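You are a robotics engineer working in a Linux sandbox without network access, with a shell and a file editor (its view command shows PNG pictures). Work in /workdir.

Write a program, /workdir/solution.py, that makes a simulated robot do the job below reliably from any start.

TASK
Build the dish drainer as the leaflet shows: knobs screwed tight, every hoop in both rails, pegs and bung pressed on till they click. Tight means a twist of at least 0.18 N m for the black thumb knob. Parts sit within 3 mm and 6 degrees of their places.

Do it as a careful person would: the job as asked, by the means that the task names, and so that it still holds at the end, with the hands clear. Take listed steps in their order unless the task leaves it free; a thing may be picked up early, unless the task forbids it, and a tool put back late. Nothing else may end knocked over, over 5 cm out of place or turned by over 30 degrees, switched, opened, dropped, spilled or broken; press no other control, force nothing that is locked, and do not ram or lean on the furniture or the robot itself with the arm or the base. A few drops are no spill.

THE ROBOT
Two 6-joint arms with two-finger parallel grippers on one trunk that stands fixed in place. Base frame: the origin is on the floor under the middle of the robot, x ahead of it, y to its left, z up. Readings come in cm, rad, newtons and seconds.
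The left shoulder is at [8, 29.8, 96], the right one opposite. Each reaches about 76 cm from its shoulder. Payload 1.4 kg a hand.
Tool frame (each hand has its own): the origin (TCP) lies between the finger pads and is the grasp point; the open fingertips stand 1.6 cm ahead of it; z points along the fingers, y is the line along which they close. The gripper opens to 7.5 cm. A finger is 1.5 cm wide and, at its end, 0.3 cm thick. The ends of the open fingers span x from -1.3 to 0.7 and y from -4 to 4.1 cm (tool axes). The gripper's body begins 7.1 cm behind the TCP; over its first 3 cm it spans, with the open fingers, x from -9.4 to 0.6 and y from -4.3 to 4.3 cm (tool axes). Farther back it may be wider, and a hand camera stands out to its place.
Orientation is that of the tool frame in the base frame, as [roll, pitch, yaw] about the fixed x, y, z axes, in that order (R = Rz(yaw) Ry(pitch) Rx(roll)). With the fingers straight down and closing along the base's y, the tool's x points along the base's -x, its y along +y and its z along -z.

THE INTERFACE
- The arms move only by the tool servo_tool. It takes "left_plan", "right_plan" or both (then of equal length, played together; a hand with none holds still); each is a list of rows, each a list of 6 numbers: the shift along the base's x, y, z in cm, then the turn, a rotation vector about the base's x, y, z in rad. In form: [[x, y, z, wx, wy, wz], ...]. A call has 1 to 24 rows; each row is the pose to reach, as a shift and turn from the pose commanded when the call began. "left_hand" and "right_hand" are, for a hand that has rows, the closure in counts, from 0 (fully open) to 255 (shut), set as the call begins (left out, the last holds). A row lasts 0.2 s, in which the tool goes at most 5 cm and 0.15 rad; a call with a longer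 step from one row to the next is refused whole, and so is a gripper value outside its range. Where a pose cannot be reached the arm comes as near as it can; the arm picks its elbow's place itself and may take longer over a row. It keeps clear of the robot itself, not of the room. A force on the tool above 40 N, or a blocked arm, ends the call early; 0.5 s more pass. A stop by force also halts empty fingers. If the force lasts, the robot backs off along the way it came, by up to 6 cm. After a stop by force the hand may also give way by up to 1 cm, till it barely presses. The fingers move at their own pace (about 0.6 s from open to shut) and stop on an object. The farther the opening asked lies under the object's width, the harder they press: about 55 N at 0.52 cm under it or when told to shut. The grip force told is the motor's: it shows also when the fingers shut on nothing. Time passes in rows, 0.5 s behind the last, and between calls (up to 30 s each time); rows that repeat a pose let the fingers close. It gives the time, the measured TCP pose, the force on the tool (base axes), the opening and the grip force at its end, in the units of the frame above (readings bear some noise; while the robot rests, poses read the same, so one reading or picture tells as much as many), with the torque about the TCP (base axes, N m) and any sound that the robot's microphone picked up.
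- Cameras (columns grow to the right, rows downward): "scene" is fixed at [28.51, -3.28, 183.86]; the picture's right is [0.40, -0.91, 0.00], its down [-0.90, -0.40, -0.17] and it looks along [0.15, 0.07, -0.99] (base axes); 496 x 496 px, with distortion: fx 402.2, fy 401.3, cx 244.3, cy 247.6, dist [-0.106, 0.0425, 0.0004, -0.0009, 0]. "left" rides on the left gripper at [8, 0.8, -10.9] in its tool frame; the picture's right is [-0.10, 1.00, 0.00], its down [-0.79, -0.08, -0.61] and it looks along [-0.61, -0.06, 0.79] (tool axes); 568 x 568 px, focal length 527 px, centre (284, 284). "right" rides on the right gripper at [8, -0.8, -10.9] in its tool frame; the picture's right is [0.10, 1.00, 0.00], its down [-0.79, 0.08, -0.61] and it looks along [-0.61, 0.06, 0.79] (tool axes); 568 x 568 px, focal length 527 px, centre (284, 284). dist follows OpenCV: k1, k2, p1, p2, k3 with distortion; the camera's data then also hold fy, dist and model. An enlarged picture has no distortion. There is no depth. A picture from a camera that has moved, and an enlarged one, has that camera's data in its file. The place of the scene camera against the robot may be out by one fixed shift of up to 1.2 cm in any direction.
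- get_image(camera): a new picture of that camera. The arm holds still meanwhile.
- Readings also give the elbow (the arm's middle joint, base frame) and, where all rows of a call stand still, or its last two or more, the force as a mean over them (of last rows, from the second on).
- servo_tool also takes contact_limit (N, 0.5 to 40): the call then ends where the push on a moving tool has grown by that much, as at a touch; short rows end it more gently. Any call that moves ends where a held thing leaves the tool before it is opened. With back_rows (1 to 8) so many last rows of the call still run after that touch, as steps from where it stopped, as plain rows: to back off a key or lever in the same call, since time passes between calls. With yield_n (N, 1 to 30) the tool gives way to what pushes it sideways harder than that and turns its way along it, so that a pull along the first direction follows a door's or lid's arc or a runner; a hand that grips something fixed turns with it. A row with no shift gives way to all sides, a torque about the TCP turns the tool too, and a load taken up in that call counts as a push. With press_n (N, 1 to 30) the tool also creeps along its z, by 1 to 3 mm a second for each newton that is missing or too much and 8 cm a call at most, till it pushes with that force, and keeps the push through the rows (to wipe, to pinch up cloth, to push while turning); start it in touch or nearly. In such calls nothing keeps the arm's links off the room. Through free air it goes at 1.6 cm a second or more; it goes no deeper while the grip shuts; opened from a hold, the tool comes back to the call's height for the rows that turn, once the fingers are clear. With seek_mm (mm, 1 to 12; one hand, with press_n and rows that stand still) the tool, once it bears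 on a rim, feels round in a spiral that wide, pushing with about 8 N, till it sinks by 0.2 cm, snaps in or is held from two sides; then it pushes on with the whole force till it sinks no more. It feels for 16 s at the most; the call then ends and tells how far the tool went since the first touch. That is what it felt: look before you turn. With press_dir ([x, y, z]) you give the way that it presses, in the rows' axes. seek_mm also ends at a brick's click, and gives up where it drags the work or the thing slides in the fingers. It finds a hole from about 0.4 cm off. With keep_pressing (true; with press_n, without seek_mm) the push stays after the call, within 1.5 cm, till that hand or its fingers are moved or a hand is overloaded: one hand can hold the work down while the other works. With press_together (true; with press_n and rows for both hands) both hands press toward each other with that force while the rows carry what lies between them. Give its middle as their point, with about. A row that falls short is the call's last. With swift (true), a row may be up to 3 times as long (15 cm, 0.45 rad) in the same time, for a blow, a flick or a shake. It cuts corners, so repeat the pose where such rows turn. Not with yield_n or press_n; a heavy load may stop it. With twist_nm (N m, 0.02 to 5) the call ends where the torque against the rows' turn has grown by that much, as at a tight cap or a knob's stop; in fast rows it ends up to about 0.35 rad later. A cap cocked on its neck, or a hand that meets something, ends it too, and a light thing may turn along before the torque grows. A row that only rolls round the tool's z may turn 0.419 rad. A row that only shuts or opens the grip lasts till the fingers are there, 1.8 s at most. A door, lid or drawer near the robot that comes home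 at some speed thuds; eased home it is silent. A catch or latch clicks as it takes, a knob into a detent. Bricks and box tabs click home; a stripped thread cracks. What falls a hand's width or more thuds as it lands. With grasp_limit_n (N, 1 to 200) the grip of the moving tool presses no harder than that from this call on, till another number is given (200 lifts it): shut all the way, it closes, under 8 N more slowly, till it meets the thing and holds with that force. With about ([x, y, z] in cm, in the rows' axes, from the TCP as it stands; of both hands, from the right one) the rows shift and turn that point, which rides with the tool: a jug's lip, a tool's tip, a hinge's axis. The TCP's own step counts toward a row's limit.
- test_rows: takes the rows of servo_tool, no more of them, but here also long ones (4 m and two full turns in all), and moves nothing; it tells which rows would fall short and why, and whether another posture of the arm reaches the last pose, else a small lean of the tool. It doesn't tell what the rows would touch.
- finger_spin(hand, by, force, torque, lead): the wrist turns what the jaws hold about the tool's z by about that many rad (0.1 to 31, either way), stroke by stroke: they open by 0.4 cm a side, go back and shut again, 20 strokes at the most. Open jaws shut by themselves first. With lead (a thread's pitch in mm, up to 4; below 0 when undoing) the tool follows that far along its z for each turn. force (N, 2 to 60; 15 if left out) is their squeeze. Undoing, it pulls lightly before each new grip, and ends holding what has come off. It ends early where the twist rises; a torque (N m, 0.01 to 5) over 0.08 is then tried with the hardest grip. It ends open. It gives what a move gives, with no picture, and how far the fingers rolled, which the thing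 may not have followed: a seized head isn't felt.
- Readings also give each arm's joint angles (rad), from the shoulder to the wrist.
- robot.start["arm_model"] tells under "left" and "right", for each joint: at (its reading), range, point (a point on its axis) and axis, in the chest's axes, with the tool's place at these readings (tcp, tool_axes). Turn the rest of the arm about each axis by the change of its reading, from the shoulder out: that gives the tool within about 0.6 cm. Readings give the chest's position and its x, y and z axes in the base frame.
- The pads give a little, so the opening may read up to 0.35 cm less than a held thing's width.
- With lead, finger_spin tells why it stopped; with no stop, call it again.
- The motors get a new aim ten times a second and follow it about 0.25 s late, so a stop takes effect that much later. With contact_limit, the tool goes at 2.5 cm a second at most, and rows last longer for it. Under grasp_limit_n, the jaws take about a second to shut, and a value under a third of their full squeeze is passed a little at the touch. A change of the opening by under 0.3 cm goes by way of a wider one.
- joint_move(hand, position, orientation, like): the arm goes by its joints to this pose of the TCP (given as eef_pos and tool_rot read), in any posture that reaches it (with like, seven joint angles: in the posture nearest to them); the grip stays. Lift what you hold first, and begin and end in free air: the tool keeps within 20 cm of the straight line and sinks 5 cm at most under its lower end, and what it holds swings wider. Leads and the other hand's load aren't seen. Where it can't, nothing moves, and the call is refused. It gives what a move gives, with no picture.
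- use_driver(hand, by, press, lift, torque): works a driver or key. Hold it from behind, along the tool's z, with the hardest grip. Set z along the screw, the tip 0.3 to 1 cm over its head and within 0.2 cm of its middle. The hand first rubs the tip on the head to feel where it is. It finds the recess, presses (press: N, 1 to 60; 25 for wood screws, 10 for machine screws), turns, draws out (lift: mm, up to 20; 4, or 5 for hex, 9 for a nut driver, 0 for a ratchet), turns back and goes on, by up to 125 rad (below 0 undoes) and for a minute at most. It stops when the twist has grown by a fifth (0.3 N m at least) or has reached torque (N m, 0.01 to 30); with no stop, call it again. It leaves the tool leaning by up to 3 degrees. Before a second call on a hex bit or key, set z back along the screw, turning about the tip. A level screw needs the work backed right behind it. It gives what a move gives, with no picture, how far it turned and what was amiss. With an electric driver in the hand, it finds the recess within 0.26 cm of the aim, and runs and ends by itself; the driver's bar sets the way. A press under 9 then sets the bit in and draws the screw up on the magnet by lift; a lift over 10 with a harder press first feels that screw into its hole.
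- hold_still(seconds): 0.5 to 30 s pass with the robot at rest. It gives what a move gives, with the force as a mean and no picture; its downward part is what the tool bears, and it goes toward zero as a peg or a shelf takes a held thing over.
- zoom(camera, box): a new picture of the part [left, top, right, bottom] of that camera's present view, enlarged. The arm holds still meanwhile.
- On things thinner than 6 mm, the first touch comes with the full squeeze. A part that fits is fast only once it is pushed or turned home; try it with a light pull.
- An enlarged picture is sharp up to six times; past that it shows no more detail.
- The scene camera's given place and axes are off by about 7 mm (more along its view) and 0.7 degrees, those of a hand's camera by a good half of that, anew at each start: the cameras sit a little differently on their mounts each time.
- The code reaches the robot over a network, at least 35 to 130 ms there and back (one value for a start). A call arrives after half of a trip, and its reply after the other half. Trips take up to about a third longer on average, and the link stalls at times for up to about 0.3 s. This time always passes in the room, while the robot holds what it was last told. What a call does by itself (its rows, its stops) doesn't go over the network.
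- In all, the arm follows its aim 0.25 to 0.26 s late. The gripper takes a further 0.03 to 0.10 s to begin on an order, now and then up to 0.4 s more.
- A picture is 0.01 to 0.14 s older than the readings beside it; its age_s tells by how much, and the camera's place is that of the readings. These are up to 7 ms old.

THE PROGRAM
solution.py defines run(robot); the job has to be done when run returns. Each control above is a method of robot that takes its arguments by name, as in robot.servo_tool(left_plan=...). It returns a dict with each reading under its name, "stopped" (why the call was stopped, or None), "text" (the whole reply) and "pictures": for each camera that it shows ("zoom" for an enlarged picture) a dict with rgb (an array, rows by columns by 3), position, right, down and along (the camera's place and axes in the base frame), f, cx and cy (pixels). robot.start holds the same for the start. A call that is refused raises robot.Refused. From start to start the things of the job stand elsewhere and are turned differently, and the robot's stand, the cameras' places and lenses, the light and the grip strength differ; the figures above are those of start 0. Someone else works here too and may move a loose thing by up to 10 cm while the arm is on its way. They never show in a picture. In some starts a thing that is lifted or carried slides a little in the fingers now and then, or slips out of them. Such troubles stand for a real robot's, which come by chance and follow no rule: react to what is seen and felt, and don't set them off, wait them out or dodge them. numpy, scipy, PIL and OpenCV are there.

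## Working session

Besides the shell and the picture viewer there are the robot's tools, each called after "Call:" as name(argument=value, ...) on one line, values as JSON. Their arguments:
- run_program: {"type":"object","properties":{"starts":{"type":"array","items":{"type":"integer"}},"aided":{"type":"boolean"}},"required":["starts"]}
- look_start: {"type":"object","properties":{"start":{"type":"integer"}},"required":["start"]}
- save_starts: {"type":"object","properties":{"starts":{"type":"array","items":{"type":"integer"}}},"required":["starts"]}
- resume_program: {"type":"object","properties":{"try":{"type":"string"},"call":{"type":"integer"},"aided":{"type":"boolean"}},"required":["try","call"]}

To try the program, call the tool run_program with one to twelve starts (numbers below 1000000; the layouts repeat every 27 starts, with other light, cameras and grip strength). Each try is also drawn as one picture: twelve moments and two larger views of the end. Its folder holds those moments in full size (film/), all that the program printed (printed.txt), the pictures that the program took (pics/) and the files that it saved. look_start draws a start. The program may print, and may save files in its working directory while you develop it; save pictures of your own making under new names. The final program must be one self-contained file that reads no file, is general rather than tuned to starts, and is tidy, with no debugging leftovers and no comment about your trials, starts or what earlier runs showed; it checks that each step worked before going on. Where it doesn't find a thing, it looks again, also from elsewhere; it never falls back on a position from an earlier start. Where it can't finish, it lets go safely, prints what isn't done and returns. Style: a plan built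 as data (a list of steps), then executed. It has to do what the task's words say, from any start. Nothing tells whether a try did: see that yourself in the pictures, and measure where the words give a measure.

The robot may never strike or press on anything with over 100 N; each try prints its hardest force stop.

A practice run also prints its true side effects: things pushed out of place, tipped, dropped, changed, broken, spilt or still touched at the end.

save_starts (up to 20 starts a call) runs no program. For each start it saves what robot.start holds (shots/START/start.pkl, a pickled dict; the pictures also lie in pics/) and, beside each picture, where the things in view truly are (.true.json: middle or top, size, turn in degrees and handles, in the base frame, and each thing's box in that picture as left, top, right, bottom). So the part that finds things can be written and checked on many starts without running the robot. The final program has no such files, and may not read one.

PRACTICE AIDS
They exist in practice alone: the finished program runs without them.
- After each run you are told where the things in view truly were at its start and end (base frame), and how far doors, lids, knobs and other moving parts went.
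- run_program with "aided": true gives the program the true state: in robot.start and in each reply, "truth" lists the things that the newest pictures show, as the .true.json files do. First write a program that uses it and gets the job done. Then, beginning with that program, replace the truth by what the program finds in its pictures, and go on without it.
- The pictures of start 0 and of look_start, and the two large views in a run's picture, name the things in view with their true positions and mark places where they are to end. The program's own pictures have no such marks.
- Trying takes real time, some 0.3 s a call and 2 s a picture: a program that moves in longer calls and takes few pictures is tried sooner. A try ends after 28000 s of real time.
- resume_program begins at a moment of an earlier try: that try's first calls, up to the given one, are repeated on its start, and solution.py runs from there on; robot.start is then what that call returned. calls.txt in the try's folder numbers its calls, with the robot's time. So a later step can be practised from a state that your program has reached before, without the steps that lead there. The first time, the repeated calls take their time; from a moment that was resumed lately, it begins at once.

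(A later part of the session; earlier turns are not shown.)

View /workdir/tmp/a.png

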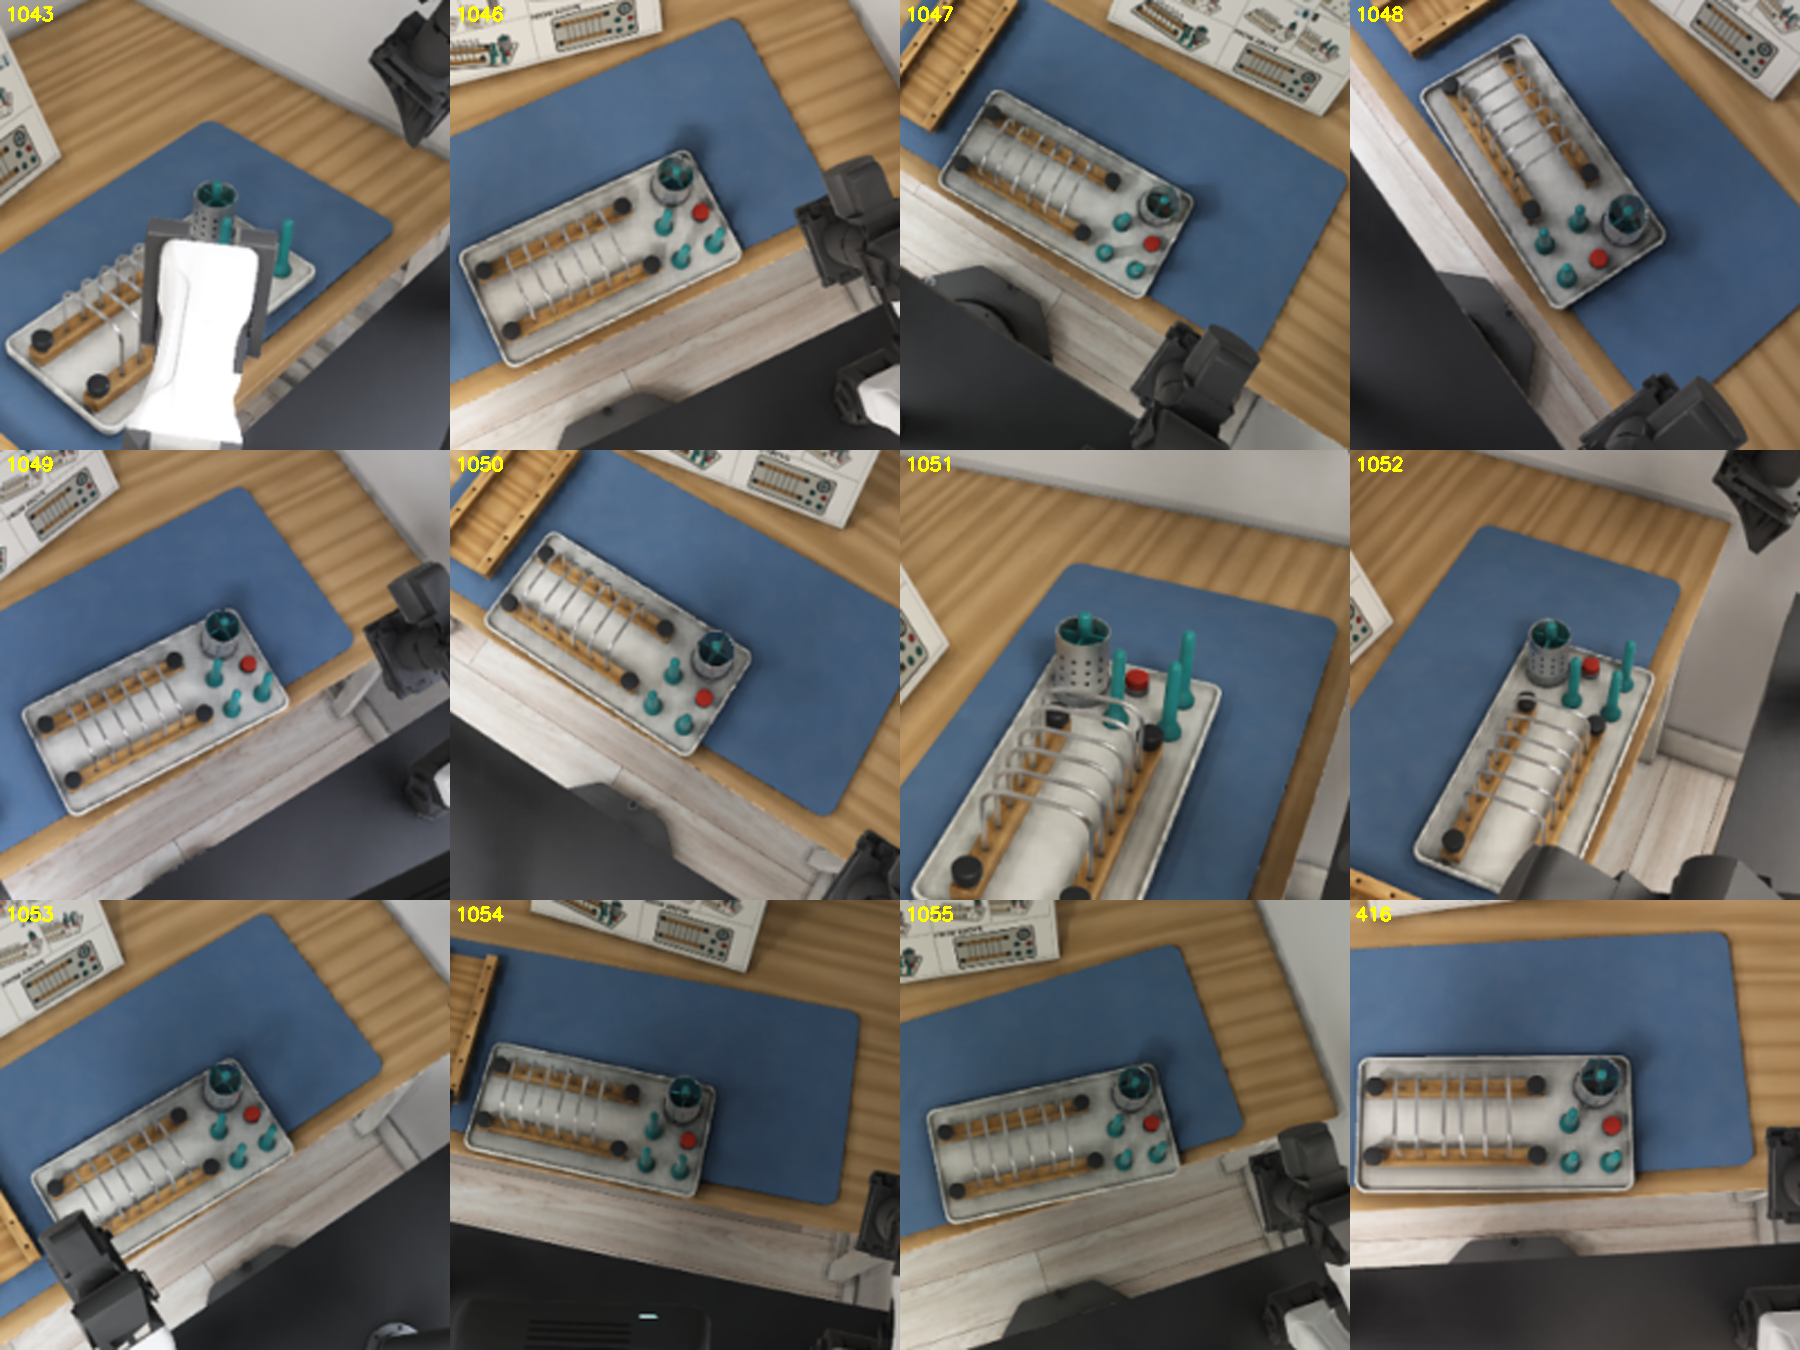

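View /workdir/tmp/b.png

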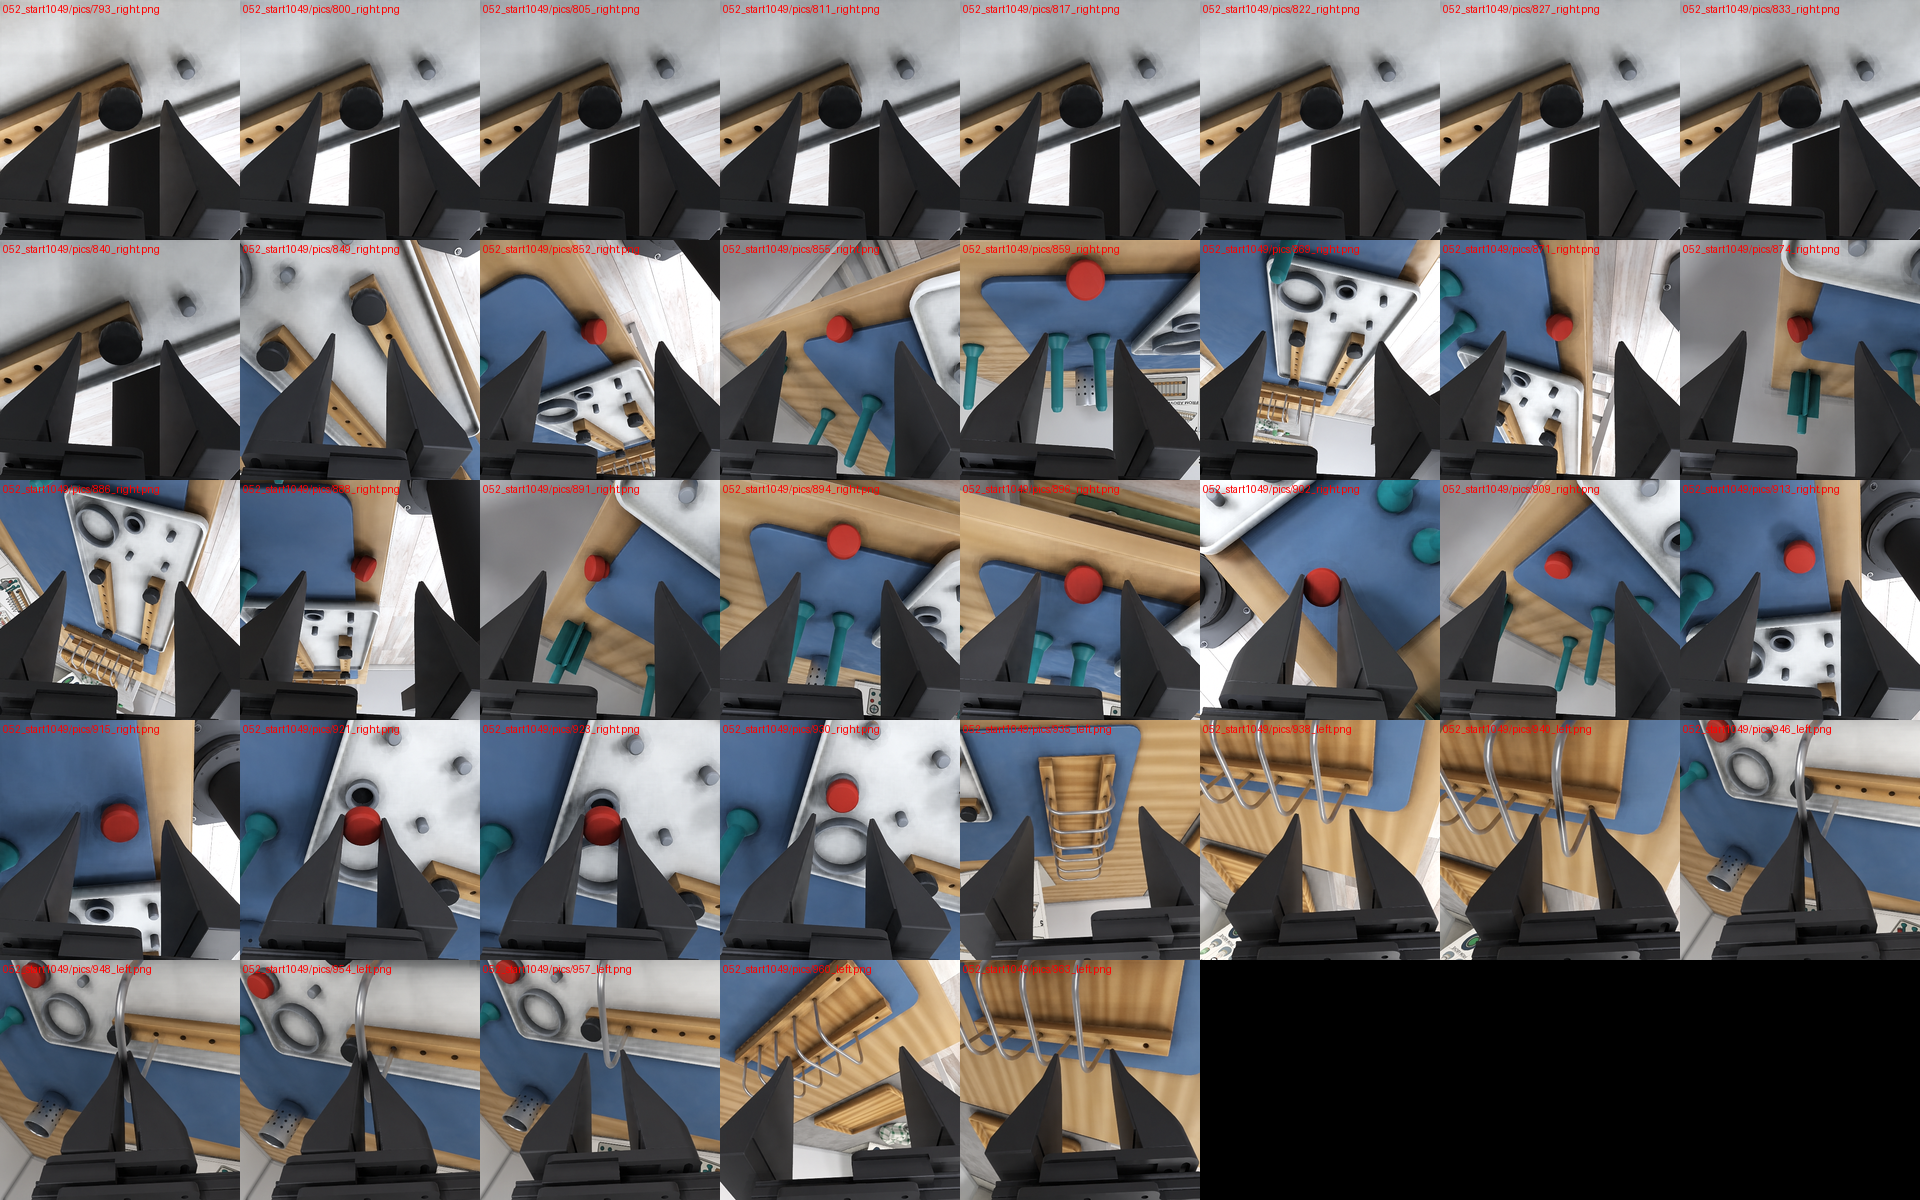

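```bash
cd /workdir && cmp solution.py tmp/snap/final052.py && echo SAME && python -m py_compile solution.py && echo COMPILES && wc -l solution.py && grep -nE "open\(|np\.load|pickle|imread|imwrite|\.save\(|truth" solution.py | head; grep -nE "^(import|from) " solution.py
```

```text
SAME
COMPILES
2464 solution.py
7:import contextlib
8:import copy
9:import itertools
10:import math
11:from collections import namedtuple
12:from functools import cached_property, lru_cache
14:import cv2
15:import numpy as np
16:from scipy.ndimage import maximum_filter1d
17:from scipy.optimize import least_squares
18:from scipy.spatial import ConvexHull
19:from scipy.spatial.transform import Rotation
```

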